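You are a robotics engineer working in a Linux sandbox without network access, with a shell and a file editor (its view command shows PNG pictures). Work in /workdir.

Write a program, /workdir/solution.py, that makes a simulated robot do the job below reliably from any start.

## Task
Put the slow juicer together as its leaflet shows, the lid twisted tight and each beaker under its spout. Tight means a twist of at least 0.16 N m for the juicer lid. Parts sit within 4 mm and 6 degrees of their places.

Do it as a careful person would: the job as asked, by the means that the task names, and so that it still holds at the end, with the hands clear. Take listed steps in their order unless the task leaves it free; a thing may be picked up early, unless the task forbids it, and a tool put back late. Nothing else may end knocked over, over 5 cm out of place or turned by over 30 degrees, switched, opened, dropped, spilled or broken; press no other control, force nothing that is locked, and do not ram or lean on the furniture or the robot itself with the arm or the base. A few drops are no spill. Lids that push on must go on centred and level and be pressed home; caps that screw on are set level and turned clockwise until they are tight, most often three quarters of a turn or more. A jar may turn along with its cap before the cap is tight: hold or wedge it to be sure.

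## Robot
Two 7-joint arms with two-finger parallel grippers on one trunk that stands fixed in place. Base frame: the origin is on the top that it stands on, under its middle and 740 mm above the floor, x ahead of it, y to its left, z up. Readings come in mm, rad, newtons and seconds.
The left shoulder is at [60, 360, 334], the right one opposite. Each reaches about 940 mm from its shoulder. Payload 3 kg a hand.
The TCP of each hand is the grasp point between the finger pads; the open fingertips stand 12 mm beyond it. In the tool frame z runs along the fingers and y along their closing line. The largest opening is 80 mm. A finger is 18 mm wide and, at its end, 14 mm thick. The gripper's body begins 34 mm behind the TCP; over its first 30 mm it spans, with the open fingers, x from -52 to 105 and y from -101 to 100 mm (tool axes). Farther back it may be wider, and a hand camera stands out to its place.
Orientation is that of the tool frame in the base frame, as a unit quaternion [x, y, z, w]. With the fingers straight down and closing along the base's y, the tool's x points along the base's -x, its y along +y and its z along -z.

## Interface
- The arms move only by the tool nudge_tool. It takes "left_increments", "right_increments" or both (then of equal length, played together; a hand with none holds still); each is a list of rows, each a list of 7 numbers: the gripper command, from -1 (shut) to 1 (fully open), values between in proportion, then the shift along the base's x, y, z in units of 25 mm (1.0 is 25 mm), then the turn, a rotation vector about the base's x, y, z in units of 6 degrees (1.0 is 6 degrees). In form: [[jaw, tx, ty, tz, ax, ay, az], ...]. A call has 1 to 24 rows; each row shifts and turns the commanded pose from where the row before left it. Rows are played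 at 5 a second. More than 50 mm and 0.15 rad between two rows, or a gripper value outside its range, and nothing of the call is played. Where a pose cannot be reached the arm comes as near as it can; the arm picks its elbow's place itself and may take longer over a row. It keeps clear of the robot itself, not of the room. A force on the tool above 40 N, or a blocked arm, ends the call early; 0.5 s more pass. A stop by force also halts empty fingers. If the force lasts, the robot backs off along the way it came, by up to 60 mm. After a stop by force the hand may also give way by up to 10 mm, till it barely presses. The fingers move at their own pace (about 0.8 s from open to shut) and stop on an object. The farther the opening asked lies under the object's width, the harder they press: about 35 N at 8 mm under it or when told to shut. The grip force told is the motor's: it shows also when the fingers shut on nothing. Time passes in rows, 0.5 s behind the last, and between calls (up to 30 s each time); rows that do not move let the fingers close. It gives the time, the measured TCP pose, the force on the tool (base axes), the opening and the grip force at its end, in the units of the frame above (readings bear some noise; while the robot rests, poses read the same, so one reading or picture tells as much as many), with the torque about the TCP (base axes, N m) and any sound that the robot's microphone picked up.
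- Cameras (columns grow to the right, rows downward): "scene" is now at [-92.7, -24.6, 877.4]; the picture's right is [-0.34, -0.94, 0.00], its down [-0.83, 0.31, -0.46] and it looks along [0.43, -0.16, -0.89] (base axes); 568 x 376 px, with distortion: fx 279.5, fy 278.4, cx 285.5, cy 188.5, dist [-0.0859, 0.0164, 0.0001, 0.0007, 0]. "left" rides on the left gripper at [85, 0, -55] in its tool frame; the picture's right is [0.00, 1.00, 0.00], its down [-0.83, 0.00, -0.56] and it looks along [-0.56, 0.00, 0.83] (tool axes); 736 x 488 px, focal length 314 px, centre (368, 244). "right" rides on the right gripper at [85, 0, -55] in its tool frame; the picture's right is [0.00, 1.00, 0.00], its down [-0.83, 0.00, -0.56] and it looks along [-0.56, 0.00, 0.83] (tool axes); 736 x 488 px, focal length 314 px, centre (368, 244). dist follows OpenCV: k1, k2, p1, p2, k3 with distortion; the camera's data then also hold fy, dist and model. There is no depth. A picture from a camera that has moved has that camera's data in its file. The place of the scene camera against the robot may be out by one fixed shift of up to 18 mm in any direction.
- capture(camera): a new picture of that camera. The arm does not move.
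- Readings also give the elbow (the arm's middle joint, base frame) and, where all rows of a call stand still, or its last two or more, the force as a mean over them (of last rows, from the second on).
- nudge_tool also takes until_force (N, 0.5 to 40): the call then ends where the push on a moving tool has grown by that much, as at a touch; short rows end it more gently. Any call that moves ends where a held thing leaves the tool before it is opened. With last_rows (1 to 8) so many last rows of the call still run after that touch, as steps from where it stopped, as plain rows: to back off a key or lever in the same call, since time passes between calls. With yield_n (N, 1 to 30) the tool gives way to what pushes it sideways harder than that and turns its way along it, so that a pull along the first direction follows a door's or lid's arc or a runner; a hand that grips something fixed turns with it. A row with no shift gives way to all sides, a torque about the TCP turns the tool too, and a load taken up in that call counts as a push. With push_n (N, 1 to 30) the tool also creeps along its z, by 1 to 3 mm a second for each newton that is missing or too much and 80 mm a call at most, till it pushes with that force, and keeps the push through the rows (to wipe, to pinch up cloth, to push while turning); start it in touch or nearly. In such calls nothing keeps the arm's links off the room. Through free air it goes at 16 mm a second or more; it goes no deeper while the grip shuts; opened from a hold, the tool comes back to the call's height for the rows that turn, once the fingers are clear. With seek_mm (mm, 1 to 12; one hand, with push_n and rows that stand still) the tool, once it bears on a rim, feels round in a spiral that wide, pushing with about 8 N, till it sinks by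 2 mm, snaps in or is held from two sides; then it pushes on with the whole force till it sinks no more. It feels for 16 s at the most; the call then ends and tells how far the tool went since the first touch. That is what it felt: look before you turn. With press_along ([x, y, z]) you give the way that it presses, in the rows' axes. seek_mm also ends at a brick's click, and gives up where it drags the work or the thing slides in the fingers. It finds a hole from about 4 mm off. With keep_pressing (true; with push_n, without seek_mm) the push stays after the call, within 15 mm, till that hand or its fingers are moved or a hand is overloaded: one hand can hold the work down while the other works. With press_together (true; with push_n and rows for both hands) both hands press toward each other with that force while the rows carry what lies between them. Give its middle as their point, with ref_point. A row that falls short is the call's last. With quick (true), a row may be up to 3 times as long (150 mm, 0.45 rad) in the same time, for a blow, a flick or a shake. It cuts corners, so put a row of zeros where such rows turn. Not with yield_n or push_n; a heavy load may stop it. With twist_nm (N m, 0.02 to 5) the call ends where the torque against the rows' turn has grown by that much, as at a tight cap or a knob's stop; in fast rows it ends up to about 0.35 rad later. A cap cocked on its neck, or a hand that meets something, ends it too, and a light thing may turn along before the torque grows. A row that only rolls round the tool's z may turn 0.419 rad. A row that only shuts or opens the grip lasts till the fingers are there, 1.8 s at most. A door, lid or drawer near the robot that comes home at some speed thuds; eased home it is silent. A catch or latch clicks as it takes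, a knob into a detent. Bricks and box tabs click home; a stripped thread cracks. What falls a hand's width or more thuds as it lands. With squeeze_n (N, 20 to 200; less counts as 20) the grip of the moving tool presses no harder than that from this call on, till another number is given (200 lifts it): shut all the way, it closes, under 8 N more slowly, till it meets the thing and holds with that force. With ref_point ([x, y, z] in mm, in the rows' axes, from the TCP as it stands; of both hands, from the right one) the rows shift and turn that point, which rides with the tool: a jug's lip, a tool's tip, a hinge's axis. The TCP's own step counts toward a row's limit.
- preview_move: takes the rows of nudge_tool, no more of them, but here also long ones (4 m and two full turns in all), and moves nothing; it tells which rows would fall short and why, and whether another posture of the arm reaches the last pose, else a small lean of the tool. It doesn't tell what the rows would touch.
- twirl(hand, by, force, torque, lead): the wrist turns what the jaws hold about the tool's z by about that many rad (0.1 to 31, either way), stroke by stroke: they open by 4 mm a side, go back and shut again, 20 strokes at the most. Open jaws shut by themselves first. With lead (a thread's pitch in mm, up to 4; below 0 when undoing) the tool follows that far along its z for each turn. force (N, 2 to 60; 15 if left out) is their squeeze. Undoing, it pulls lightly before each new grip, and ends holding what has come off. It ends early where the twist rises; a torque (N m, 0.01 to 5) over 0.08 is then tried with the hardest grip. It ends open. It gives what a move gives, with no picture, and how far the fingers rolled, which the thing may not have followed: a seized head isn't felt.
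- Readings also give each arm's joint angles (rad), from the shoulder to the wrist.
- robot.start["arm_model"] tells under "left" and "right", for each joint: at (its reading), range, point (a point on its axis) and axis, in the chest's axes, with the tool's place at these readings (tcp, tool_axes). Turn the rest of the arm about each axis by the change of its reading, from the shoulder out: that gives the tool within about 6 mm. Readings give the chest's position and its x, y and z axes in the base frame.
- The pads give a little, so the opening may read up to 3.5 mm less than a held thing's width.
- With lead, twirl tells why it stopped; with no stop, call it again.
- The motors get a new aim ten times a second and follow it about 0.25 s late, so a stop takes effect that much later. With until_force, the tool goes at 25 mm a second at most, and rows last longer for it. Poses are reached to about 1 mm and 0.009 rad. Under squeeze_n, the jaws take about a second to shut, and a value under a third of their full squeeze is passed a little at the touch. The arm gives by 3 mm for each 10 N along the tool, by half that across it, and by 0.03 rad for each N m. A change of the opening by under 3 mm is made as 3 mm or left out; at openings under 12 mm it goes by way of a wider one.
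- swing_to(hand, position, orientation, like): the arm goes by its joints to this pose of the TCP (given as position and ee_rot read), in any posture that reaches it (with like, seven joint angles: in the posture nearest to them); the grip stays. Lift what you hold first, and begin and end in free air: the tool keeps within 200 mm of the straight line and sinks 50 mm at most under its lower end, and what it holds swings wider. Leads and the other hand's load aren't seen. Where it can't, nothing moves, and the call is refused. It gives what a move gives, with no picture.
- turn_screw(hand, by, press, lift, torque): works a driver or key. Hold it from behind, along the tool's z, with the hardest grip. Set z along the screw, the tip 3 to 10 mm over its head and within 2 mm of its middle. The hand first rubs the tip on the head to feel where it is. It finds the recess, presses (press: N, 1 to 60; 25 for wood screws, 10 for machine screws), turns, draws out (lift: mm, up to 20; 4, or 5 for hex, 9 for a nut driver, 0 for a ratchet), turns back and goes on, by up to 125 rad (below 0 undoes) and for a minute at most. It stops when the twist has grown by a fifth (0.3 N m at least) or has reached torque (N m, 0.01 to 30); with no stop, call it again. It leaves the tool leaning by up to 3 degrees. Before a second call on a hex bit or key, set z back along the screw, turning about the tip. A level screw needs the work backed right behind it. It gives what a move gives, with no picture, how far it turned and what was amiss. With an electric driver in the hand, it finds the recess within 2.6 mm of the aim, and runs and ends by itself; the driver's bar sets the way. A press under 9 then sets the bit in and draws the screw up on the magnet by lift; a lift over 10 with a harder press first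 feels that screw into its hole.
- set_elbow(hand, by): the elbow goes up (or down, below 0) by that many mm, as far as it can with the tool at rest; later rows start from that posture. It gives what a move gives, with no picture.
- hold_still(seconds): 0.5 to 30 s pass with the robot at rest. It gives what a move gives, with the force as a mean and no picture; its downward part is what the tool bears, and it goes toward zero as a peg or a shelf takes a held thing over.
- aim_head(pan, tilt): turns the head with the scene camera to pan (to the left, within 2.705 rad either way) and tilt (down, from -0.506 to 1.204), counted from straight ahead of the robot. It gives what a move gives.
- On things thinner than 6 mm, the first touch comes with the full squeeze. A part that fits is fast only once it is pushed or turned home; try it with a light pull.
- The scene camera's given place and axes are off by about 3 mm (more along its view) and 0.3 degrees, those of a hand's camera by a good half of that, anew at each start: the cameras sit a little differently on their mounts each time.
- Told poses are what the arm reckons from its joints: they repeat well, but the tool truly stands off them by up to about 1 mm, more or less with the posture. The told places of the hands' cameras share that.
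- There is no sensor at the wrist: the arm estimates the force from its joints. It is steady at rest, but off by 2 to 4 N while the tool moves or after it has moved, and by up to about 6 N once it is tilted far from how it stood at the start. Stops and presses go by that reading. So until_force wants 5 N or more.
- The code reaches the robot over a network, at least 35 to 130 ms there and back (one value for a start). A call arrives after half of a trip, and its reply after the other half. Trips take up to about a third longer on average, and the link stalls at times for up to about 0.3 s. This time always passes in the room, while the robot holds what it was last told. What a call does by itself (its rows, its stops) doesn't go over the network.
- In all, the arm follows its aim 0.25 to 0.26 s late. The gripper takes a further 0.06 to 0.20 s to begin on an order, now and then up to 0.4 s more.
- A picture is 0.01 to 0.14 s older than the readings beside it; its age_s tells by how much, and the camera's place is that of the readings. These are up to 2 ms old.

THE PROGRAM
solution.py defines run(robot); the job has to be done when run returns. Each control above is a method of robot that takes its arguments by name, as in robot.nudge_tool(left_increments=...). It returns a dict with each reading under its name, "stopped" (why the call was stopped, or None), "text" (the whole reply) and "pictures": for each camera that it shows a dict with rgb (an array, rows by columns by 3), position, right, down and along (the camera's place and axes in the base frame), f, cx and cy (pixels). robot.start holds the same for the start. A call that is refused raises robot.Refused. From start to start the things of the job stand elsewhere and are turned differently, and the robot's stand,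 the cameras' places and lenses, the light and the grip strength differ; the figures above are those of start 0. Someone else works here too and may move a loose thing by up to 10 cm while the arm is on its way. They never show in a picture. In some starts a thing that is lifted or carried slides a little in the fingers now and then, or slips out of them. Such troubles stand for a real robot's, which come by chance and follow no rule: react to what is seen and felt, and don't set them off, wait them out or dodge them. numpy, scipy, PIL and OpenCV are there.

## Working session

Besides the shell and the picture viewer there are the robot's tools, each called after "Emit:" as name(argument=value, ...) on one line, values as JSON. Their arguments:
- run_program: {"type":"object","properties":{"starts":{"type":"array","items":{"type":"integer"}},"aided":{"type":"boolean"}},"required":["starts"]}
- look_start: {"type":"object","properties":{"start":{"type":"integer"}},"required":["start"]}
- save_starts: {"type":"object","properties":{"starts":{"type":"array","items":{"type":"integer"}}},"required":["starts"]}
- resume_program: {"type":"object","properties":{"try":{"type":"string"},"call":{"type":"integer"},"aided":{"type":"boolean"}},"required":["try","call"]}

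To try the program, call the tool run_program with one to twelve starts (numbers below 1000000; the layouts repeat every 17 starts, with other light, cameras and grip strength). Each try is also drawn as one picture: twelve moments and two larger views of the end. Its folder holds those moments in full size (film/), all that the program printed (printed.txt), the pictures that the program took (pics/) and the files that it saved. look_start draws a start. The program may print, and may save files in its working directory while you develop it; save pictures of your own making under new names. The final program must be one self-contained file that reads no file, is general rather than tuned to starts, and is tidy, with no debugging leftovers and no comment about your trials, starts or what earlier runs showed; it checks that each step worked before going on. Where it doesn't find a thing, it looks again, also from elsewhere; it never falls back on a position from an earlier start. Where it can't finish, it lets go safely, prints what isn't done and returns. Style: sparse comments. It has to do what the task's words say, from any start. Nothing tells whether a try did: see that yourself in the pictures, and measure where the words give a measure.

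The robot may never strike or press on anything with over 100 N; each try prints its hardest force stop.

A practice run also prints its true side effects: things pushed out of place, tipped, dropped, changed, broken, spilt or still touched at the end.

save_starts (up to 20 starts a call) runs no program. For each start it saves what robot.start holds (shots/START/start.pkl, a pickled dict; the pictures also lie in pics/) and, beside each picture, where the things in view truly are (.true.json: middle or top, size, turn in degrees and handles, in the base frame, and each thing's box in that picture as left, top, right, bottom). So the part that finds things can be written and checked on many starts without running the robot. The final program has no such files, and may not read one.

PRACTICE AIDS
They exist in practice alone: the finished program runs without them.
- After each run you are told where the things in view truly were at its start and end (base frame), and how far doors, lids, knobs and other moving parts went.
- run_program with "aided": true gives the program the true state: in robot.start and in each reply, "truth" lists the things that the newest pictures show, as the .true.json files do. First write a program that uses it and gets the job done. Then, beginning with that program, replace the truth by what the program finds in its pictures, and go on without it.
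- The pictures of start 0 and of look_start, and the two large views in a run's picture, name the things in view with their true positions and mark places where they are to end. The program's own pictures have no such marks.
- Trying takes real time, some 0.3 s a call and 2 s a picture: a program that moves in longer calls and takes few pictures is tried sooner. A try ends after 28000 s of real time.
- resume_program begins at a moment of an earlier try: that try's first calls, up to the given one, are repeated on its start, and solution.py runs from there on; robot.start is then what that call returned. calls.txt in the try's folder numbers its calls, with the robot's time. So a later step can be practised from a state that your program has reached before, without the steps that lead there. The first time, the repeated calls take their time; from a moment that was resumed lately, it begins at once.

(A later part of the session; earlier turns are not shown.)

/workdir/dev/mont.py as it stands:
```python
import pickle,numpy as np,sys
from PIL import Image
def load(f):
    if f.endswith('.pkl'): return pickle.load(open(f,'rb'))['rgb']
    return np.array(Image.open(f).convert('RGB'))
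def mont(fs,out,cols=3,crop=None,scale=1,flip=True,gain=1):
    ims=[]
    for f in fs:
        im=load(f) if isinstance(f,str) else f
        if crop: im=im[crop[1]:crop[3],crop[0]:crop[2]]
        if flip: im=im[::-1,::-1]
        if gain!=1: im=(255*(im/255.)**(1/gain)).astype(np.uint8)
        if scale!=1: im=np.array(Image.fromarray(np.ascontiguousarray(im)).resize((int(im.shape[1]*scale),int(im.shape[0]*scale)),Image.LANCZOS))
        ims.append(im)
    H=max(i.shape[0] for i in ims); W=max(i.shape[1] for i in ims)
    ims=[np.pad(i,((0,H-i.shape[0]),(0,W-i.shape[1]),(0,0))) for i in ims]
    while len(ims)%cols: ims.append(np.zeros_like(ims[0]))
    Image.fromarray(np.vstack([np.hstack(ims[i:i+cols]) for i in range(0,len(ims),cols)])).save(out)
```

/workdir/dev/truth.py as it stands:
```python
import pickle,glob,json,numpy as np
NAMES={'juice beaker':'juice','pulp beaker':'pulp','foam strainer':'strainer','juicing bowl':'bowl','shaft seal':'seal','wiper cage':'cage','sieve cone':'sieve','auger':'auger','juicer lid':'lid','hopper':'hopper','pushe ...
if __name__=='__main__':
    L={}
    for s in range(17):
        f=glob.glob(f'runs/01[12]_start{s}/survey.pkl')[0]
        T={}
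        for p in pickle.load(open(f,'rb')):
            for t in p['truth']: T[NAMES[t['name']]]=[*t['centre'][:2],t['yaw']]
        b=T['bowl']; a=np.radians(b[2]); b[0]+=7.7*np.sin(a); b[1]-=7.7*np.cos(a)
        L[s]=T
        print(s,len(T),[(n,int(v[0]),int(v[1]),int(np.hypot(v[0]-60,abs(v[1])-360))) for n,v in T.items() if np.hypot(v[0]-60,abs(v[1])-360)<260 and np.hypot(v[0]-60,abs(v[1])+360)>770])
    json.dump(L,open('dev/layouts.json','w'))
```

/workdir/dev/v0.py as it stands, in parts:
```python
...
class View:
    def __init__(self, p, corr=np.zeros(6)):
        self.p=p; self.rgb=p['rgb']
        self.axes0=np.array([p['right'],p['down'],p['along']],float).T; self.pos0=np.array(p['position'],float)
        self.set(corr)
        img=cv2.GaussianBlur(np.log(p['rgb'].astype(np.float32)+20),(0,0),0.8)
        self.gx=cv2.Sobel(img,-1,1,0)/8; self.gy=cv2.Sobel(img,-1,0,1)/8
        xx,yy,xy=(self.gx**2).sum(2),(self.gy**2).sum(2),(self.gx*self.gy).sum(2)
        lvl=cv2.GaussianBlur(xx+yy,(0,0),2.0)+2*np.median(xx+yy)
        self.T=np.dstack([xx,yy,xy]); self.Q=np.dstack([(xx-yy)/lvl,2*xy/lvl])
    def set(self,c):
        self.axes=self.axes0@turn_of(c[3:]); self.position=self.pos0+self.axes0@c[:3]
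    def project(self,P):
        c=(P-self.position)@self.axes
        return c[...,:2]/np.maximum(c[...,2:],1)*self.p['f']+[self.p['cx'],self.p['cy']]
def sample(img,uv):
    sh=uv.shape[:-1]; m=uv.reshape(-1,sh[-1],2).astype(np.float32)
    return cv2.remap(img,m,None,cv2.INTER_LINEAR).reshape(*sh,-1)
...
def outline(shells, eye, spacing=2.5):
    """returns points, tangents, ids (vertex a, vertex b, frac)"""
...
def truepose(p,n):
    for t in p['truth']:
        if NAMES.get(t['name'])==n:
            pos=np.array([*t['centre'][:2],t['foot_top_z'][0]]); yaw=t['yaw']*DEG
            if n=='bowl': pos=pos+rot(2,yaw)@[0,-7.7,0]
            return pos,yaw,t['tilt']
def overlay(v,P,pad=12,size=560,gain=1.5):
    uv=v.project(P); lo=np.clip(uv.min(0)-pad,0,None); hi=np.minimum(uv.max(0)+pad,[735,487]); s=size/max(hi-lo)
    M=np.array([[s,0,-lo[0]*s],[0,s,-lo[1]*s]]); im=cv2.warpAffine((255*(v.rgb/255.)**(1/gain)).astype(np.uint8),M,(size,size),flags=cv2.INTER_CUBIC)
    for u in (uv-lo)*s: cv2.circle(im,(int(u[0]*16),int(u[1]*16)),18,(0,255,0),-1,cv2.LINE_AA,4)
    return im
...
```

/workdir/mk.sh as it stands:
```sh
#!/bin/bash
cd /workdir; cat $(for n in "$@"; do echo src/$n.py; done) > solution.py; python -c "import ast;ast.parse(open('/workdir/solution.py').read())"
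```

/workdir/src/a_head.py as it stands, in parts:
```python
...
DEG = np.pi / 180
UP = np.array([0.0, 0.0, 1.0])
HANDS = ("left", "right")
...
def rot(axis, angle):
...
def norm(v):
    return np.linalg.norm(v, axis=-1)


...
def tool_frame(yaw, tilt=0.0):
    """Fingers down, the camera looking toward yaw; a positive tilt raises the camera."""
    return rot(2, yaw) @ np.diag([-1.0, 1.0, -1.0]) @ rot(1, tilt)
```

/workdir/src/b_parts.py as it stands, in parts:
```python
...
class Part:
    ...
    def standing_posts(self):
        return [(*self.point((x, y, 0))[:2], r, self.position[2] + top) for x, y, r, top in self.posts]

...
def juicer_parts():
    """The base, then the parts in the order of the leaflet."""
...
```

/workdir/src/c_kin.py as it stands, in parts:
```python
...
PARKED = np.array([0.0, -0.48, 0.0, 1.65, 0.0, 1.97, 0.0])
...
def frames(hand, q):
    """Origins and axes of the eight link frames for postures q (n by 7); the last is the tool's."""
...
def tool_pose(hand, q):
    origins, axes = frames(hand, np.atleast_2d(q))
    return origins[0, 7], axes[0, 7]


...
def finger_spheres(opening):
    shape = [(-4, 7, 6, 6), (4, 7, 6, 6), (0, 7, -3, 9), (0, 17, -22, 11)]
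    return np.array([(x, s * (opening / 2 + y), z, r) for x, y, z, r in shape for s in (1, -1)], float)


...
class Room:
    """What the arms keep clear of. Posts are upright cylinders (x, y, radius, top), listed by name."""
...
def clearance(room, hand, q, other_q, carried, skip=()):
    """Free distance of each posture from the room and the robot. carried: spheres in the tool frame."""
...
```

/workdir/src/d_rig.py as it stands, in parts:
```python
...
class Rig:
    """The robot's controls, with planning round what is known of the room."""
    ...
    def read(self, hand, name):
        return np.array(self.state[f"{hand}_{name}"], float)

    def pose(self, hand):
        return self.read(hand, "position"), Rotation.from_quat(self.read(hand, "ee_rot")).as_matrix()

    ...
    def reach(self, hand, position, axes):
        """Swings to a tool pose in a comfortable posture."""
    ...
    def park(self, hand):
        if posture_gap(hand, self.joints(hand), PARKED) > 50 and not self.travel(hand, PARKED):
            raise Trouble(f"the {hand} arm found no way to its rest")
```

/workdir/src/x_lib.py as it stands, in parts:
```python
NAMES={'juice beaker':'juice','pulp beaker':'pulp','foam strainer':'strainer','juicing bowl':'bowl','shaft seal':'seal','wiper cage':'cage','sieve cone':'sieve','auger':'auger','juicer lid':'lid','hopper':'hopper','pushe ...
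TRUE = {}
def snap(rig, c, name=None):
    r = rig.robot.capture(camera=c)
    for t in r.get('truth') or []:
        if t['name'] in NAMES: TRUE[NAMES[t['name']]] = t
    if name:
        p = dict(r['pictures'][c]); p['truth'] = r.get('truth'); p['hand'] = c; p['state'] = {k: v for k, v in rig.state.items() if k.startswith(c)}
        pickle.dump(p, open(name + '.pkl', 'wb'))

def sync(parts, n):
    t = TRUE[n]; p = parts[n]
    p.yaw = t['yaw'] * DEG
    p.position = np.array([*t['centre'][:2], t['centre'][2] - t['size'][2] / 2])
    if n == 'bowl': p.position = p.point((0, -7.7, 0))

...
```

```bash
cd /workdir && cat > src/x_t.py <<'EOF'

def run(robot):
    rig = Rig(robot); parts = juicer_parts()
    for h in sorted(HANDS, key=lambda h: -rig.pose(h)[0][2]): rig.park(h)
    for t in robot.start['truth']:
        if t['name'] in NAMES: TRUE[NAMES[t['name']]] = t
    for c in ('scene', 'left', 'right'): snap(rig, c)
    for n in parts:
        if n in TRUE: sync(parts, n)
    lf = TRUE['leaflet']['centre']; rig.room.leaflets = [(lf[1] - 215, lf[1] + 215, lf[0] - 108)]; rig.room.side = -545
    rig.room.posts = {k: v.standing_posts() for k, v in parts.items() if v.position is not None}
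    rng = np.random.default_rng(int(abs(parts['base'].position[1])))
    for h in HANDS:
        for n, p in parts.items():
            if p.position is None or (n != 'base' and (p.position[1] > 0) != (h == 'left')): continue
            k = 0
            for tilt in [25, 10, 0, -15, -30, 20] * (2 if n == 'base' else 1):
                for attempt in range(12):
                    axes = tool_frame(rng.uniform(0, 6.28), tilt * DEG)
                    look = axes @ np.array([-0.43, 0, 0.9])
                    d = rng.uniform(165, 200) + (70 if n == 'base' else 0) + p.height * 0.3
                    cam = p.position + UP * p.height * 0.6 - look * d
                    if rig.reach(h, cam - axes @ [85, 0, -55], axes):
                        snap(rig, h, f'{n}_{h}{k}'); k += 1; break
        rig.park(h)
EOF
./mk.sh a_head dbg b_parts c_kin d_rig e_plan x_lib x_t
```

```text
(no output)
```

Emit:
run_program(starts=[9,19,25], aided=true)

```text
start 9: the program ran to its end; ended at 376 s after 189 calls; force stops 0; side effects: none; picture: runs/023_start9/film.png
truly, at the start (base frame, mm): juicer base middle [372.0, 15.0, 67.0], turned -90.0 degrees; juice beaker middle [453.0, 451.0, 38.0], turned -166.0 degrees; foam strainer middle [252.0, 244.0, 12.0], turned -64.0 degrees; pulp beaker middle [298.0, 500.0, 40.0], turned 53.0 degrees; shaft seal middle [191.0, 65.0, 5.0], turned 130.0 degrees; wiper cage middle [285.0, 364.0, 29.0], turned -80.0 degrees; pusher middle [334.0, -416.0, 41.0], turned 32.0 degrees; sieve cone middle [175.0, -60.0, 35.0], turned -168.0 degrees; auger middle [183.0, -276.0, 37.0], turned 20.0 degrees; juicing bowl middle [457.0, 280.0, 25.0], turned -90.0 degrees; hopper middle [277.0, -259.0, 18.0], turned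 2.0 degrees; juicer lid middle [600.0, -23.0, 46.0], turned 73.0 degrees; juicer leaflet middle [636.0, 285.0, 133.0], turned -90.0 degrees
truly, at the end (base frame, mm): juicer base middle [372.0, 15.0, 67.0], turned -90.0 degrees; juice beaker middle [453.0, 451.0, 38.0], turned -166.0 degrees; foam strainer middle [252.0, 244.0, 12.0], turned -64.0 degrees; pulp beaker middle [298.0, 500.0, 40.0], turned 53.0 degrees; shaft seal middle [191.0, 65.0, 5.0], turned 130.0 degrees; wiper cage middle [285.0, 364.0, 29.0], turned -80.0 degrees; pusher middle [334.0, -416.0, 41.0], turned 32.0 degrees; sieve cone middle [175.0, -60.0, 35.0], turned -168.0 degrees; auger middle [183.0, -276.0, 37.0], turned 20.0 degrees; juicing bowl middle [457.0, 280.0, 25.0], turned -90.0 degrees; hopper middle [277.0, -259.0, 18.0], turned 2.0 degrees; juicer lid middle [600.0, -23.0, 46.0], turned 73.0 degrees

start 19: the program crashed; ended at 173 s after 93 calls; force stops 0; side effects: none; picture: runs/023_start19/film.png
truly, at the start (base frame, mm): juicer base middle [459.0, -40.0, 67.0], turned 6.0 degrees; juice beaker middle [415.0, 419.0, 38.0], turned -35.0 degrees; foam strainer middle [373.0, 517.0, 12.0], turned -100.0 degrees; pulp beaker middle [263.0, 415.0, 40.0], turned 73.0 degrees; shaft seal middle [233.0, -9.0, 5.0], turned -20.0 degrees; wiper cage middle [95.0, 192.0, 29.0], turned 27.0 degrees; pusher middle [336.0, -419.0, 41.0], turned 116.0 degrees; sieve cone middle [229.0, -293.0, 35.0], turned -88.0 degrees; auger middle [185.0, -159.0, 37.0], turned 167.0 degrees; juicing bowl middle [413.0, 199.0, 25.0], turned -111.0 degrees; hopper middle [458.0, -464.0, 18.0], turned -12.0 degrees; juicer lid middle [517.0, -274.0, 46.0],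 turned 125.0 degrees; juicer leaflet middle [636.0, 285.0, 133.0], turned -90.0 degrees
truly, at the end (base frame, mm): juicer base middle [459.0, -40.0, 67.0], turned 6.0 degrees; juice beaker middle [408.0, 424.0, 38.0], turned -22.0 degrees; foam strainer middle [373.0, 517.0, 12.0], turned -100.0 degrees; pulp beaker middle [263.0, 415.0, 40.0], turned 73.0 degrees; shaft seal middle [233.0, -9.0, 5.0], turned -20.0 degrees; wiper cage middle [95.0, 192.0, 29.0], turned 27.0 degrees; pusher middle [336.0, -419.0, 41.0], turned 116.0 degrees; sieve cone middle [229.0, -293.0, 35.0], turned -88.0 degrees; auger middle [185.0, -159.0, 37.0], turned 167.0 degrees; juicing bowl middle [413.0, 199.0, 25.0], turned -111.0 degrees; hopper middle [458.0, -464.0, 18.0], turned -12.0 degrees; juicer lid middle [517.0, -274.0, 46.0], turned 125.0 degrees
Traceback (most recent call last):
  File "solution.py", line 625, in run
    rig.park(h)
    ~~~~~~~~^^^
  File "solution.py", line 444, in park
    raise Trouble(f"the {hand} arm found no way to its rest")
<run_path>.Trouble: the left arm found no way to its rest

start 25: the program ran to its end; ended at 396 s after 216 calls; force stops 0; side effects: none; picture: runs/023_start25/film.png
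truly, at the start (base frame, mm): juicer base middle [372.0, -85.0, 67.0], turned -90.0 degrees; juice beaker middle [377.0, 430.0, 38.0], turned -124.0 degrees; foam strainer middle [225.0, 379.0, 12.0], turned 19.0 degrees; pulp beaker middle [477.0, 399.0, 40.0], turned 5.0 degrees; shaft seal middle [295.0, 119.0, 5.0], turned -79.0 degrees; wiper cage middle [169.0, 231.0, 29.0], turned -32.0 degrees; pusher middle [198.0, -272.0, 41.0], turned -98.0 degrees; sieve cone middle [172.0, -59.0, 35.0], turned -123.0 degrees; auger middle [259.0, -431.0, 37.0], turned -180.0 degrees; juicing bowl middle [421.0, 196.0, 25.0], turned -87.0 degrees; hopper middle [501.0, -437.0, 18.0], turned -21.0 degrees; juicer lid middle [565.0, -260.0, 46.0], turned -151.0 degrees; juicer leaflet middle [636.0, 185.0, 133.0], turned -90.0 degrees
truly, at the end (base frame, mm): juicer base middle [304.0, -70.0, 67.0], turned -91.0 degrees; juice beaker middle [377.0, 430.0, 38.0], turned -124.0 degrees; foam strainer middle [225.0, 379.0, 12.0], turned 19.0 degrees; pulp beaker middle [477.0, 399.0, 40.0], turned 5.0 degrees; shaft seal middle [295.0, 119.0, 5.0], turned -79.0 degrees; wiper cage middle [169.0, 231.0, 29.0], turned -32.0 degrees; pusher middle [198.0, -272.0, 41.0], turned -98.0 degrees; sieve cone middle [172.0, -59.0, 35.0], turned -123.0 degrees; auger middle [259.0, -431.0, 37.0], turned -180.0 degrees; juicing bowl middle [421.0, 196.0, 25.0], turned -87.0 degrees; hopper middle [501.0, -437.0, 18.0], turned -21.0 degrees; juicer lid middle [565.0, -260.0, 46.0], turned -151.0 degrees
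```

```bash
cd /workdir && cat runs/023_start19/debug.txt | cut -c1-200 | tail -20; echo; cat runs/023_start25/debug.txt | cut -c1-200 | tail -5; python - <<'EOF'
import pickle,glob,os,numpy as np
np.set_printoptions(precision=2,suppress=True)
for d,name in (('023_start25','juicer base'),('023_start19','juice beaker')):
    P=[(p['state'],f,p) for f in glob.glob(f'runs/{d}/*.pkl') for p in [pickle.load(open(f,'rb'))]]
    order='base juice pulp strainer bowl seal cage sieve auger lid hopper pusher'.split()
    def key(f):
        n,r=os.path.basename(f)[:-4].split('_'); h='left' if r.startswith('left') else 'right'
        return h,order.index(n),int(r[len(h):])
    last=None
    for st,f,p in sorted(P,key=lambda x:key(x[1])):
        t=[t for t in p['truth'] if t['name']==name]
        if t and t[0]['centre']!=last: last=t[0]['centre']; print(f,last,st[p['hand']+'_position'],st[p['hand']+'_joint angles'])
        prev=f
EOF
```

```text
posture differs left [ 0.87 -1.58  0.39  2.91 -0.11  1.28 -1.2 ] [ 1.23 -1.47  0.2   2.89 -0.43  1.38 -0.88]
no route left [ 0.64 -1.36  1.33  3.01  0.97  1.51 -1.22] [ 0.   -0.48  0.    1.65  0.    1.97  0.  ]

refused left [-1.47  0.12  1.84  2.86  2.47 -0.41 -3.22] [-1.63  0.08  1.98  2.86  2.7  -0.48 -3.53] [235.   356.48 123.56]
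refused left [-1.55  0.1   1.91  2.86  2.59 -0.45 -3.37] [-1.63  0.08  1.98  2.86  2.7  -0.48 -3.53] [235.   356.48 123.56]
refused left [-1.51  0.11  1.87  2.86  2.57 -0.45 -3.35] [-1.63  0.08  1.98  2.86  2.7  -0.48 -3.53] [235.   356.48 123.56]
posture differs left [-0.1  -1.71  0.34  2.84 -0.14  1.03 -0.58] [ 0.46 -1.54  0.18  2.79 -0.7   1.27 -0.1 ]
posture differs right [-0.13 -1.58  1.31  3.01  0.98  1.7  -1.33] [-0.11 -1.5   1.28  3.02  0.94  1.64 -1.29]
runs/023_start25/base_left0.pkl [372.0, -85.0, 67.0] [420.9, -71.3, 285.1] [0.164, 0.26, 0.639, 1.911, 0.244, 1.241, 0.977]
runs/023_start25/cage_left0.pkl [304.0, -70.0, 67.0] [183.4, 181.7, 150.1] [0.124, -0.763, 1.145, 2.965, 0.611, 1.141, -0.733]
runs/023_start19/base_left0.pkl [415.0, 419.0, 38.0] [452.2, -90.0, 293.3] [0.67, 0.398, 0.332, 1.621, -0.401, 1.504, -0.599]
runs/023_start19/strainer_left3.pkl [408.0, 424.0, 38.0] [400.8, 506.6, 130.4] [1.323, 0.812, -1.517, 2.625, 0.85, 0.948, 1.838]
```

```bash
cd /workdir && cat > dev/t5.py <<'EOF'
import sys,json,time,pickle,glob
exec(''.join(open(f'src/{n}.py').read() for n in 'a_head dbg b_parts c_kin d_rig e_plan'.split()))
Q=[np.array(pickle.load(open(f'runs/023_start19/strainer_left{k}.pkl','rb'))['state']['left_joint angles']) for k in range(4)]
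for k in range(4): 
    p=pickle.load(open(f'runs/023_start19/strainer_left{k}.pkl','rb')); print(Q[k],tool_pose('left',Q[k])[0],[t['centre'] for t in p['truth'] if t['name']=='juice beaker'])
room=Room(posts={'j':[(415,419,30,76)]},leaflets=[])
for a,b in zip(Q,Q[1:]):
    t=np.linspace(0,1,13)[:,None]; q=a+t*(b-a)
    print(clearance(room,'left',q,PARKED,finger_spheres(80)).round(0), frames('left',q)[0][:,7,2].round(0))
EOF
python dev/t5.py; grep -n "" runs/023_start19/calls.txt | sed -n '48,64p' | cut -d: -f2 | tr '\n' ';'
```

```text
[-0.22  0.22 -0.34  2.43  0.26  0.94  0.13] [405.49 557.52 103.27] [[415.0, 419.0, 38.0]]
[ 0.31 -0.24 -1.07  2.99 -0.98  0.18 -2.55] [349.21 506.83 118.79] [[415.0, 419.0, 38.0]]
[-0.15 -0.13 -0.36  2.88 -0.13  0.38  1.59] [369.72 522.63 124.31] [[415.0, 419.0, 38.0]]
[ 1.32  0.81 -1.52  2.62  0.85  0.95  1.84] [401.07 506.41 130.43] [[408.0, 424.0, 38.0]]
[ 75.  81.  92.  97. 108. 113. 107. 101.  94.  85.  60.  36.  13.] [103. 107. 111. 115. 118. 121. 122. 123. 122. 121. 120. 119. 119.]
[13. 25. 38. 50. 63. 75. 69. 59. 56. 58. 67. 80. 83.] [119. 120. 122. 123. 124. 125. 126. 126. 126. 126. 126. 125. 124.]
[ 83.  64.  41.  20.   3. -11. -13.  -6.   2.  13.  31.  50.  46.] [124. 101.  81.  65.  54.  47.  45.  48.  55.  67.  83. 105. 130.]
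48 83.3 s swing_to;49 89.0 s swing_to;50 89.1 s capture;51 95.8 s swing_to;52 95.9 s capture;53 100.7 s swing_to;54 100.8 s capture;55 102.8 s swing_to;56 102.8 s capture;57 107.3 s swing_to;58 107.4 s capture;59 113.8 s swing_to;60 113.8 s capture;61 116.3 s swing_to;62 118.9 s swing_to;63 119.0 s capture;64 124.8 s swing_to;
```

```bash
cd /workdir && sed -i 's/np.log(p\[.rgb.\].astype(np.float32)+20)/p["rgb"].astype(np.float32)/' dev/v0.py && cat > dev/v2.py <<'EOF'
exec(open('/workdir/dev/v0.py').read())
import os, scipy.sparse as sp, scipy.sparse.linalg as spl
SH['base']=[('red',[(66,7),(66,72),(59,98),(14.5,98)]),('metal',[(14.5,98),(14.5,112),(0,112)])]
SH['hopper']=[('black',[(23,0),(26,0),(26,16),(41,35),(38,36),(24.5,19),(18.5,19),(18.5,16),(23,16),(23,0)])]
if os.path.exists('dev/sh.json') and len(sys.argv)>1: SH=json.load(open('dev/sh.json'))
SH={n:[(c,np.array(p,float)) for c,p in s] for n,s in SH.items()}
obs=[]
for d in ['023_start9','023_start19','023_start25','018_start9']:
    for f in sorted(glob.glob(f'runs/{d}/*.pkl')):
        n,r=os.path.basename(f)[:-4].split('_')
        if r in('set','done'): continue
        p=pickle.load(open(f,'rb')); tp=truepose(p,n)
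        if tp is None or tp[2]>1: continue
        obs.append((n,View(p),tp[0],(d.split('_')[1],p['hand']),(d,n,tuple(tp[0])),r))
print(len(obs))
idx={}
def ix(k,m):
    if k not in idx: idx[k]=np.arange(m)+sum(map(len,idx.values()))
    return idx[k]
for n,v,pos,ck,pk,r in obs: ix(ck,6); ix(pk,3); ix(n,2*sum(len(p) for c,p in SH[n]))
N=sum(map(len,idx.values())); x=np.zeros(N); sig=np.ones(N)
for k,i in idx.items(): sig[i]=1.0 if isinstance(k,str) else ([1.5]*3+[.003]*3 if len(k)==2 else [.35,.35,.02 if k[2][2]==0 else .4])
def shells(n):
    d=x[idx[n]].reshape(-1,2); o=0; out=[]
    for c,p in SH[n]: out.append((c,p+d[o:o+len(p)]*(p[:,:1]>0))); o+=len(p)
    return out
for it,rng in enumerate([5,5,4,3,3,2.5,2,2,1.5,1.5,1.5,1.5]):
    H=np.diag(1/sig**2); b=-x/sig**2; stats={}
    if it<3:
        for k,i in idx.items():
            if isinstance(k,str): H[i,i]=1e6
    for n,v,pos,ck,pk,r in obs:
        v.set(x[idx[ck]]); o=pos+x[idx[pk]]
        P,T,I=outline(shells(n),v.position-o); uv=v.project(P+o); t=v.project(P+o+T*.1)-uv; t/=norm(t)[:,None]; nn=t[:,::-1]*[1,-1]
        s=np.arange(-rng-.5,rng+.51,.5); U=uv[:,None]+s[:,None]*nn[:,None]
        q=sample(v.Q,U); e=q[...,0]*(nn[:,:1]**2-nn[:,1:]**2)+q[...,1]*2*nn[:,:1]*nn[:,1:]
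        TT=sample(v.T,U); m=np.sqrt(np.maximum(TT[...,0]*nn[:,:1]**2+TT[...,1]*nn[:,1:]**2+2*TT[...,2]*nn[:,:1]*nn[:,1:],0))
        pk_=(m[:,1:-1]>=m[:,2:])&(m[:,1:-1]>m[:,:-2]); sc=pk_*e[:,1:-1]*np.exp(-.5*(s[1:-1]/rng)**2)
        j=sc.argmax(1)+1; ar=np.arange(len(j)); a_,b_,c_=m[ar,j-1],m[ar,j],m[ar,j+1]
        off=s[j]+.25*(a_-c_)/np.minimum(a_-2*b_+c_,-1e-6); ok=(sc.max(1)>.3)&(uv>4).all(1)&(uv<[731,483]).all(1)
        w=np.where(ok,np.clip(e[ar,j],0,1)/(1+(off/(rng/3))**2),0); off=np.where(ok,off,0)
        c=(P+o-v.position)@v.axes; gc=v.p['f']/c[:,2:]*np.c_[nn,-(nn*c[:,:2]).sum(1)/c[:,2]]; g=gc@v.axes.T
        rad=P*[1,1,0]/np.maximum(norm(P[:,:2]),1e-6)[:,None]; gr=(g*rad).sum(1)
        Jp=np.zeros((len(P),len(idx[n]))); 
        for col,wt in ((0,1-I[:,2]),(1,I[:,2])):
            ii=I[:,col].astype(int); Jp[ar,2*ii]+=gr*wt; Jp[ar,2*ii+1]+=g[:,2]*wt
        J=np.c_[-gc,np.cross(gc,c),g,Jp]; ii=np.r_[idx[ck],idx[pk],idx[n]]
        W=w/8; H[np.ix_(ii,ii)]+=J.T@(J*W[:,None]); b[ii]+=J.T@(W*off)
        mid=e[:,len(s)//2]
        for a in np.unique(I[:,:2],axis=0):
            k=(I[:,:2]==a).all(1); stats.setdefault((n,*a.astype(int)),[]).append((k.sum(),mid[k].sum()))
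    x+=np.linalg.solve(H,b)
for k,i in idx.items():
    if not isinstance(k,str) and len(k)==2: print(k,x[i][:3],x[i][3:]/DEG)
for n in SH:
    o=0; txt=''
    for c,p in shells(n):
        txt+=f' {c}:'
        for i,q in enumerate(p):
            st=np.sum(stats.get((n,o+i,o+i),[(0,0)]),0); txt+=f' ({q[0]:.1f},{q[1]:.1f})'+(f'[{st[1]/st[0]:.2f}]' if st[0]>100 else '')
        o+=len(p)
    print(n,txt)
json.dump({n:[(c,p.tolist()) for c,p in shells(n)] for n in SH},open('dev/sh.json','w'))
pickle.dump({k:x[i] for k,i in idx.items()},open('dev/ba.pkl','wb'))
EOF
time python dev/v2.py
```

```text
Still running in the background as job /tmp/bash_jobs.1000/c15e00aef265 (pid 2893).
```

```bash
cd /workdir && free -m | head -2; cat /sys/fs/cgroup/memory.max 2>/dev/null; python - <<'EOF'
s=open('dev/v2.py').read()
s=s.replace("        obs.append((n,View(p),","""        v=View(p); uv=v.project(outline(SH[n],v.position-tp[0])[0]+tp[0]); lo=np.clip(uv.min(0)-25,0,None).astype(int); hi=(uv.max(0)+25).astype(int)
        v.T=v.T[lo[1]:hi[1],lo[0]:hi[0]].copy(); v.Q=v.Q[lo[1]:hi[1],lo[0]:hi[0]].copy(); v.lo=lo; del v.gx,v.gy,v.rgb,p['rgb']
        obs.append((n,v,""")
s=s.replace("U=uv[:,None]+s[:,None]*nn[:,None]","U=uv[:,None]+s[:,None]*nn[:,None]-v.lo")
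open('dev/v2.py','w').write(s)
EOF
export OMP_NUM_THREADS=1; time timeout 500 python dev/v2.py
```

```text
               total        used        free      shared  buff/cache   available
Mem:            3984         336        3454          13         412        3647
252
('start9', 'right') [-1.47 -0.57 -0.14] [-0.19 -0.04  0.02]
('start9', 'left') [-0.31  1.05 -1.92] [-0.06  0.16  0.07]
('start19', 'left') [2.   0.87 1.57] [-0.04  0.03 -0.05]
('start25', 'right') [ 1.24 -0.5   1.79] [ 0.01 -0.23  0.04]
('start25', 'left') [-0.92 -1.06 -1.18] [0.09 0.17 0.01]
base  red: (65.7,7.6)[1.34] (66.1,69.1)[1.14] (59.6,99.6)[1.51] (15.1,98.5)[1.11] metal: (14.9,98.3)[1.01] (14.1,114.1)[1.69] (0.0,112.0)
juice  clear: (27.1,1.0)[0.58] (29.8,76.4)[0.82] (28.1,77.5)[0.48] (24.3,4.4)[0.75]
pulp  black: (0.0,0.0) (27.1,2.0)[1.30] (29.7,80.2)[1.85] (26.7,80.7)[1.35] (24.6,4.1)[0.85] (0.0,4.0)
strainer  orange: (24.0,16.0) (29.7,16.8)[1.60] (29.7,23.9)[1.77] (22.1,23.8)[1.85] (23.3,15.6)[1.07] mesh: (19.5,1.1)[0.31] (24.0,16.0)
bowl  clear: (16.4,1.1)[1.09] (57.6,0.8)[0.65] (57.6,49.9)[1.35] (54.7,50.3)[0.94] (55.3,3.9)[0.84] (16.5,3.9)[1.15]
seal  orange: (17.5,-0.1)[1.24] (24.6,0.7)[1.51] (24.7,8.8)[1.64] (16.7,9.0)[1.71] (17.5,-0.1)[1.24]
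cage  grey: (48.3,46.6)[1.58] (52.0,46.7)[1.55] (52.1,57.9)[1.42] (48.4,58.0)[1.38] (48.3,46.6)[1.58] grey: (50.4,-1.1)[1.17] (51.9,0.2)[1.41] (52.7,5.0)[0.70] (48.5,7.8)[1.43] (50.4,-1.1)[1.17]
sieve  black: (40.9,60.2)[0.80] (45.1,60.6)[1.74] (45.2,69.7)[1.83] (41.0,69.9)[0.95] (40.9,60.2)[0.80] mesh: (30.9,10.2)[0.19] (43.2,59.7) black: (26.3,0.6)[1.48] (31.7,0.6)[1.57] (31.2,10.9)[0.41] (27.5,10.3)[1.78] (26.3,0.6)[1.48]
auger  brown: (0.0,0.0) (16.8,0.2)[0.22] (20.8,52.1)[1.43] (11.8,60.1)[0.95] (11.9,74.1)[1.50] (0.0,74.0)
lid  black: (59.0,0.2)[0.59] (61.4,0.5)[1.73] (61.7,13.8)[0.66] (59.1,15.8)[0.54] (59.0,0.2)[0.59] clear: (56.0,14.0)[1.01] (58.7,52.4)[1.53] (21.9,53.2)[0.70] (21.9,91.7)[0.79] (18.9,92.7)[0.84] (18.9,52.0)[1.20]
hopper  black: (22.8,0.4)[1.13] (26.0,0.4)[1.91] (26.0,16.2) (41.7,36.0)[2.09] (38.7,36.6)[0.91] (25.3,19.1)[1.21] (18.9,18.3)[1.13] (19.4,16.7)[0.65] (23.0,16.0) (22.8,0.4)[1.13]
pusher  red: (0.0,0.0) (17.1,1.7)[1.10] (17.1,47.0) (23.0,49.2)[1.94] (23.0,49.3)[1.94] (11.6,51.8)[1.09] (11.6,69.0) (15.7,69.9)[1.36] (15.1,82.7)[0.61] (0.0,82.0)
real	0m14.306s
user	0m13.761s
sys	0m0.399s
```

```bash
cd /workdir && python - <<'EOF'
import json
SH={
'base':[('red',[(66,7),(66,70),(60,100),(14.5,100)]),('metal',[(14.5,100),(14.5,114),(0,114)])],
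'juice':[('clear',[(27.5,0),(30,76),(27.5,76),(25,4)])],
'pulp':[('black',[(0,0),(27.5,0),(30,80),(27,80),(25,4),(0,4)])],
'strainer':[('orange',[(24,16),(30,16),(30,24),(22,24),(22,16)]),('mesh',[(20,0),(24,16)])],
'bowl':[('clear',[(16.5,0),(58,0),(58,50),(55,50),(55,4),(16.5,4)])],
'seal':[('orange',[(16.5,0),(25,0),(25,9),(16.5,9),(16.5,0)])],
'cage':[('grey',[(48.3,46),(52.3,46),(52.3,58),(48.3,58),(48.3,46)]),('grey',[(48.3,0),(52.3,0),(52.3,8),(48.3,8),(48.3,0)])],
'sieve':[('black',[(41,60),(45.5,60),(45.5,70),(41,70),(41,60)]),('mesh',[(30,10),(43,60)]),('black',[(27,0),(32,0),(32,10),(27,10),(27,0)])],
'auger':[('brown',[(0,0),(17,0),(21,52),(12,60),(12,74),(0,74)])],
'lid':[('black',[(59,0),(62,0),(62,14),(56,14),(59,0)]),('clear',[(59,14),(59,52),(22,52),(22,92),(19,92),(19,50)])],
'hopper':[('black',[(23,0),(26,0),(26,16),(42,36),(39,36),(25,19),(19,19),(19,16),(23,16),(23,0)])],
'pusher':[('red',[(0,0),(17.3,0),(17.3,47),(23,47),(23,51),(11.5,51),(11.5,69),(15.5,70),(15.5,80),(0,82)])],
}
json.dump(SH,open('dev/sh.json','w'))
s=open('dev/v0.py').read()
s=s.replace("img=cv2.GaussianBlur(p[\"rgb\"].astype(np.float32),(0,0),0.8)","img=cv2.GaussianBlur((p['rgb'].astype(np.float32)/255)**2,(0,0),0.8)")
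s=s.replace("        xx,yy,xy=(self.gx**2)","        k=1/np.sqrt(cv2.GaussianBlur(img,(0,0),4)+.003); self.gx*=k; self.gy*=k\n        xx,yy,xy=(self.gx**2)")
open('dev/v0.py','w').write(s)
EOF
export OMP_NUM_THREADS=1; python dev/v2.py 1; cat > dev/v1.py <<'EOF'
exec(open('/workdir/dev/v0.py').read())
SH=json.load(open('dev/sh.json')); X=pickle.load(open('dev/ba.pkl','rb'))
ims=[]
for n in sys.argv[1:]:
    for f in [glob.glob(f'runs/023_start9/{n}_*{k}.pkl')[0] for k in (0,4)]+[f'runs/018_start9/{n}_around.pkl']:
        p=pickle.load(open(f,'rb')); v=View(p,X[('start9',p['hand'])]); pos,yaw,_=truepose(p,n); pos=pos+X[(f.split('/')[1],n,tuple(pos))]
        P,T,I=outline(SH[n],v.position-pos,4); ims.append(overlay(v,P+pos,size=500))
mont(ims,'/tmp/m.png',cols=3)
EOF
python dev/v1.py juice lid pusher cage
```

```text
252
('start9', 'right') [-1.55 -0.57 -0.2 ] [-0.21 -0.02  0.01]
('start9', 'left') [-0.28  1.07 -1.88] [-0.06  0.16  0.05]
('start19', 'left') [2.07 0.88 1.66] [-0.04  0.02 -0.05]
('start25', 'right') [ 1.26 -0.55  1.59] [-0.02 -0.24  0.03]
('start25', 'left') [-0.91 -1.06 -1.22] [0.07 0.18 0.  ]
base  red: (65.7,7.7)[1.16] (66.1,68.7)[1.08] (59.5,99.8)[1.52] (15.0,98.9)[1.06] metal: (14.9,98.8)[1.00] (14.1,114.2)[1.73] (0.0,114.0)
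juice  clear: (27.2,1.3)[0.58] (29.8,76.4)[0.86] (26.8,76.4)[0.79] (24.3,4.5)[0.81]
pulp  black: (0.0,0.0) (27.1,2.0)[1.27] (29.7,80.5)[1.88] (26.6,80.6)[1.00] (24.6,4.1)[0.64] (0.0,4.0)
strainer  orange: (24.0,16.0) (29.7,16.8)[1.54] (29.7,24.0)[1.77] (22.1,23.9)[1.85] (23.3,15.7)[1.02] mesh: (19.5,1.2)[0.32] (24.0,16.0)
bowl  clear: (16.4,1.1)[1.09] (57.5,0.5)[0.64] (57.5,50.0)[1.35] (54.6,50.3)[0.97] (54.9,4.3)[0.84] (16.5,3.9)[1.14]
seal  orange: (17.6,-0.1)[1.16] (24.5,0.7)[1.41] (24.7,8.9)[1.65] (16.7,9.1)[1.72] (17.6,-0.1)[1.16]
cage  grey: (48.3,46.7)[1.56] (52.0,46.8)[1.57] (52.1,58.0)[1.45] (48.4,58.1)[1.39] (48.3,46.7)[1.56] grey: (50.3,-1.0)[1.22] (51.8,0.2)[1.16] (52.0,8.0)[1.03] (48.4,8.2)[1.43] (50.3,-1.0)[1.22]
sieve  black: (40.9,60.2)[0.78] (45.1,60.6)[1.73] (45.2,69.8)[1.81] (41.0,70.0)[0.82] (40.9,60.2)[0.78] mesh: (30.8,9.9) (43.5,59.9) black: (26.3,0.6)[1.37] (31.7,0.6)[1.50] (31.2,10.9)[0.42] (27.6,10.3)[1.75] (26.3,0.6)[1.37]
auger  brown: (0.0,0.0) (16.7,0.2)[0.19] (20.9,52.2)[1.35] (11.8,60.2)[0.85] (11.9,74.1)[1.46] (0.0,74.0)
lid  black: (60.0,-0.4)[0.38] (61.4,0.5)[1.76] (61.7,13.9)[0.64] (56.0,14.0)[1.02] (60.0,-0.4)[0.38] clear: (58.5,13.5)[0.54] (58.7,52.4)[1.54] (21.8,53.4)[0.72] (22.0,91.5)[0.93] (18.9,92.3)[0.87] (19.1,50.7)[1.08]
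hopper  black: (22.9,0.3)[0.99] (25.9,0.3)[1.78] (26.0,16.2) (41.7,36.1)[2.03] (38.7,36.5)[0.75] (25.4,19.1)[1.03] (19.0,18.4)[1.00] (19.6,16.6)[0.49] (23.0,16.0) (22.9,0.3)[0.99]
pusher  red: (0.0,0.0) (17.1,1.6)[1.04] (17.2,47.0) (22.9,49.2)[1.90] (22.9,49.3)[1.90] (11.7,51.9)[0.92] (11.7,69.0) (15.6,70.0)[1.38] (15.7,80.9)[1.01] (0.0,82.0)
```

View /tmp/m.png

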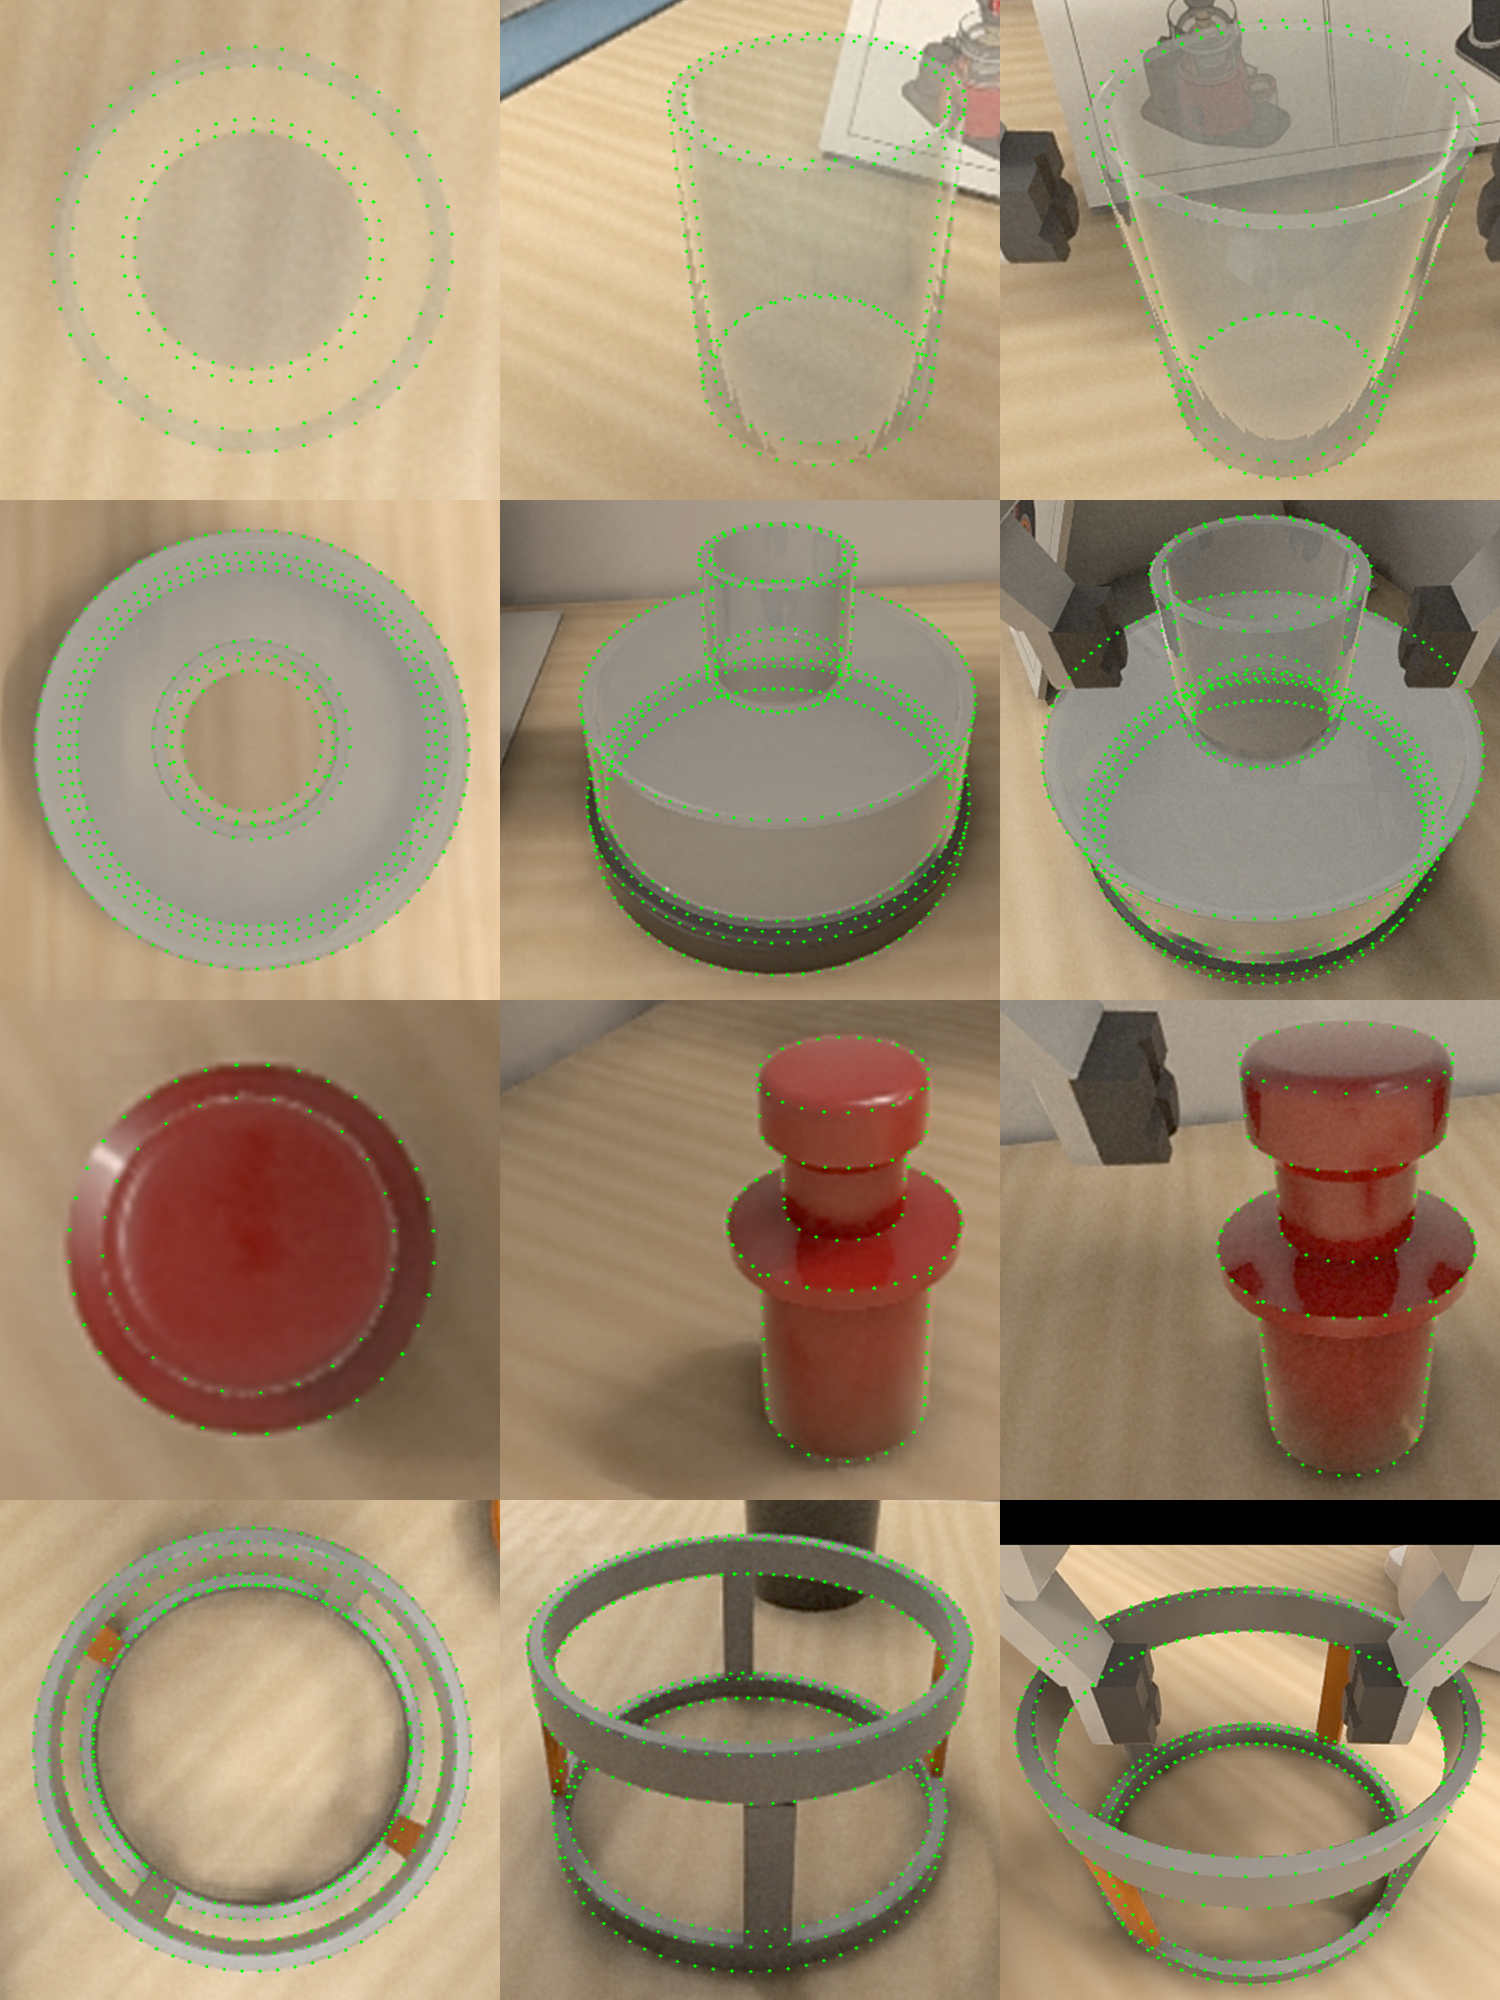

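```bash
cd /workdir && cat > dev/v3.py <<'EOF'
exec(open('/workdir/dev/v0.py').read())
X=pickle.load(open('dev/ba.pkl','rb'))
def views(n,runs=('023_start9','023_start25')):
    for d in runs:
        for f in sorted(glob.glob(f'runs/{d}/{n}_*.pkl')):
            p=pickle.load(open(f,'rb')); pos,yaw,_=truepose(p,n); v=View(p,X[(d.split('_')[1],p['hand'])])
            yield v,pos+X[(d,n,tuple(pos))],yaw,f
def plane(v,pos,yaw,O,A,B,ra,rb,s):
    a=np.arange(ra[0],ra[1],1/s); b=np.arange(rb[1],rb[0],-1/s)
    P=np.array(O)+a[None,:,None]*np.array(A)+b[:,None,None]*np.array(B)
    return sample(v.rgb,v.project(P@rot(2,yaw).T+pos))
def grid(im,ra,rb,s,step=10):
    im=(255*(im/255.)**.6).astype(np.uint8)
    for a in range(int(np.ceil(ra[0]/step))*step,ra[1],step):
        for b in range(int(np.ceil(rb[0]/step))*step,rb[1],step):
            cv2.circle(im,(int((a-ra[0])*s),int((rb[1]-b)*s)),2 if a%50==0 and b%50==0 else 1,(0,255,0) if a%50==0 or b%50==0 else (0,120,255),-1)
    return im
if __name__=='__main__':
    ra,rb,s=(-150,150),(-90,90),5
    st=np.array([plane(v,p,y,(0,0,7),(1,0,0),(0,1,0),ra,rb,s) for v,p,y,f in views('base',('023_start9',))])
    im=grid(np.median(st,0),ra,rb,s)
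    ra,rb=(-105,105),(-20,80)
    st=np.array([plane(v,p,y,(0,0,13),(1,0,0),(0,1,0),ra,rb,7) for v,p,y,f in views('bowl')])
    im2=grid(np.median(st,0),ra,rb,7)
    mont([im,im2],'/tmp/m.png',cols=1,flip=False)
EOF
python dev/v3.py
```

```text
(no output)
```

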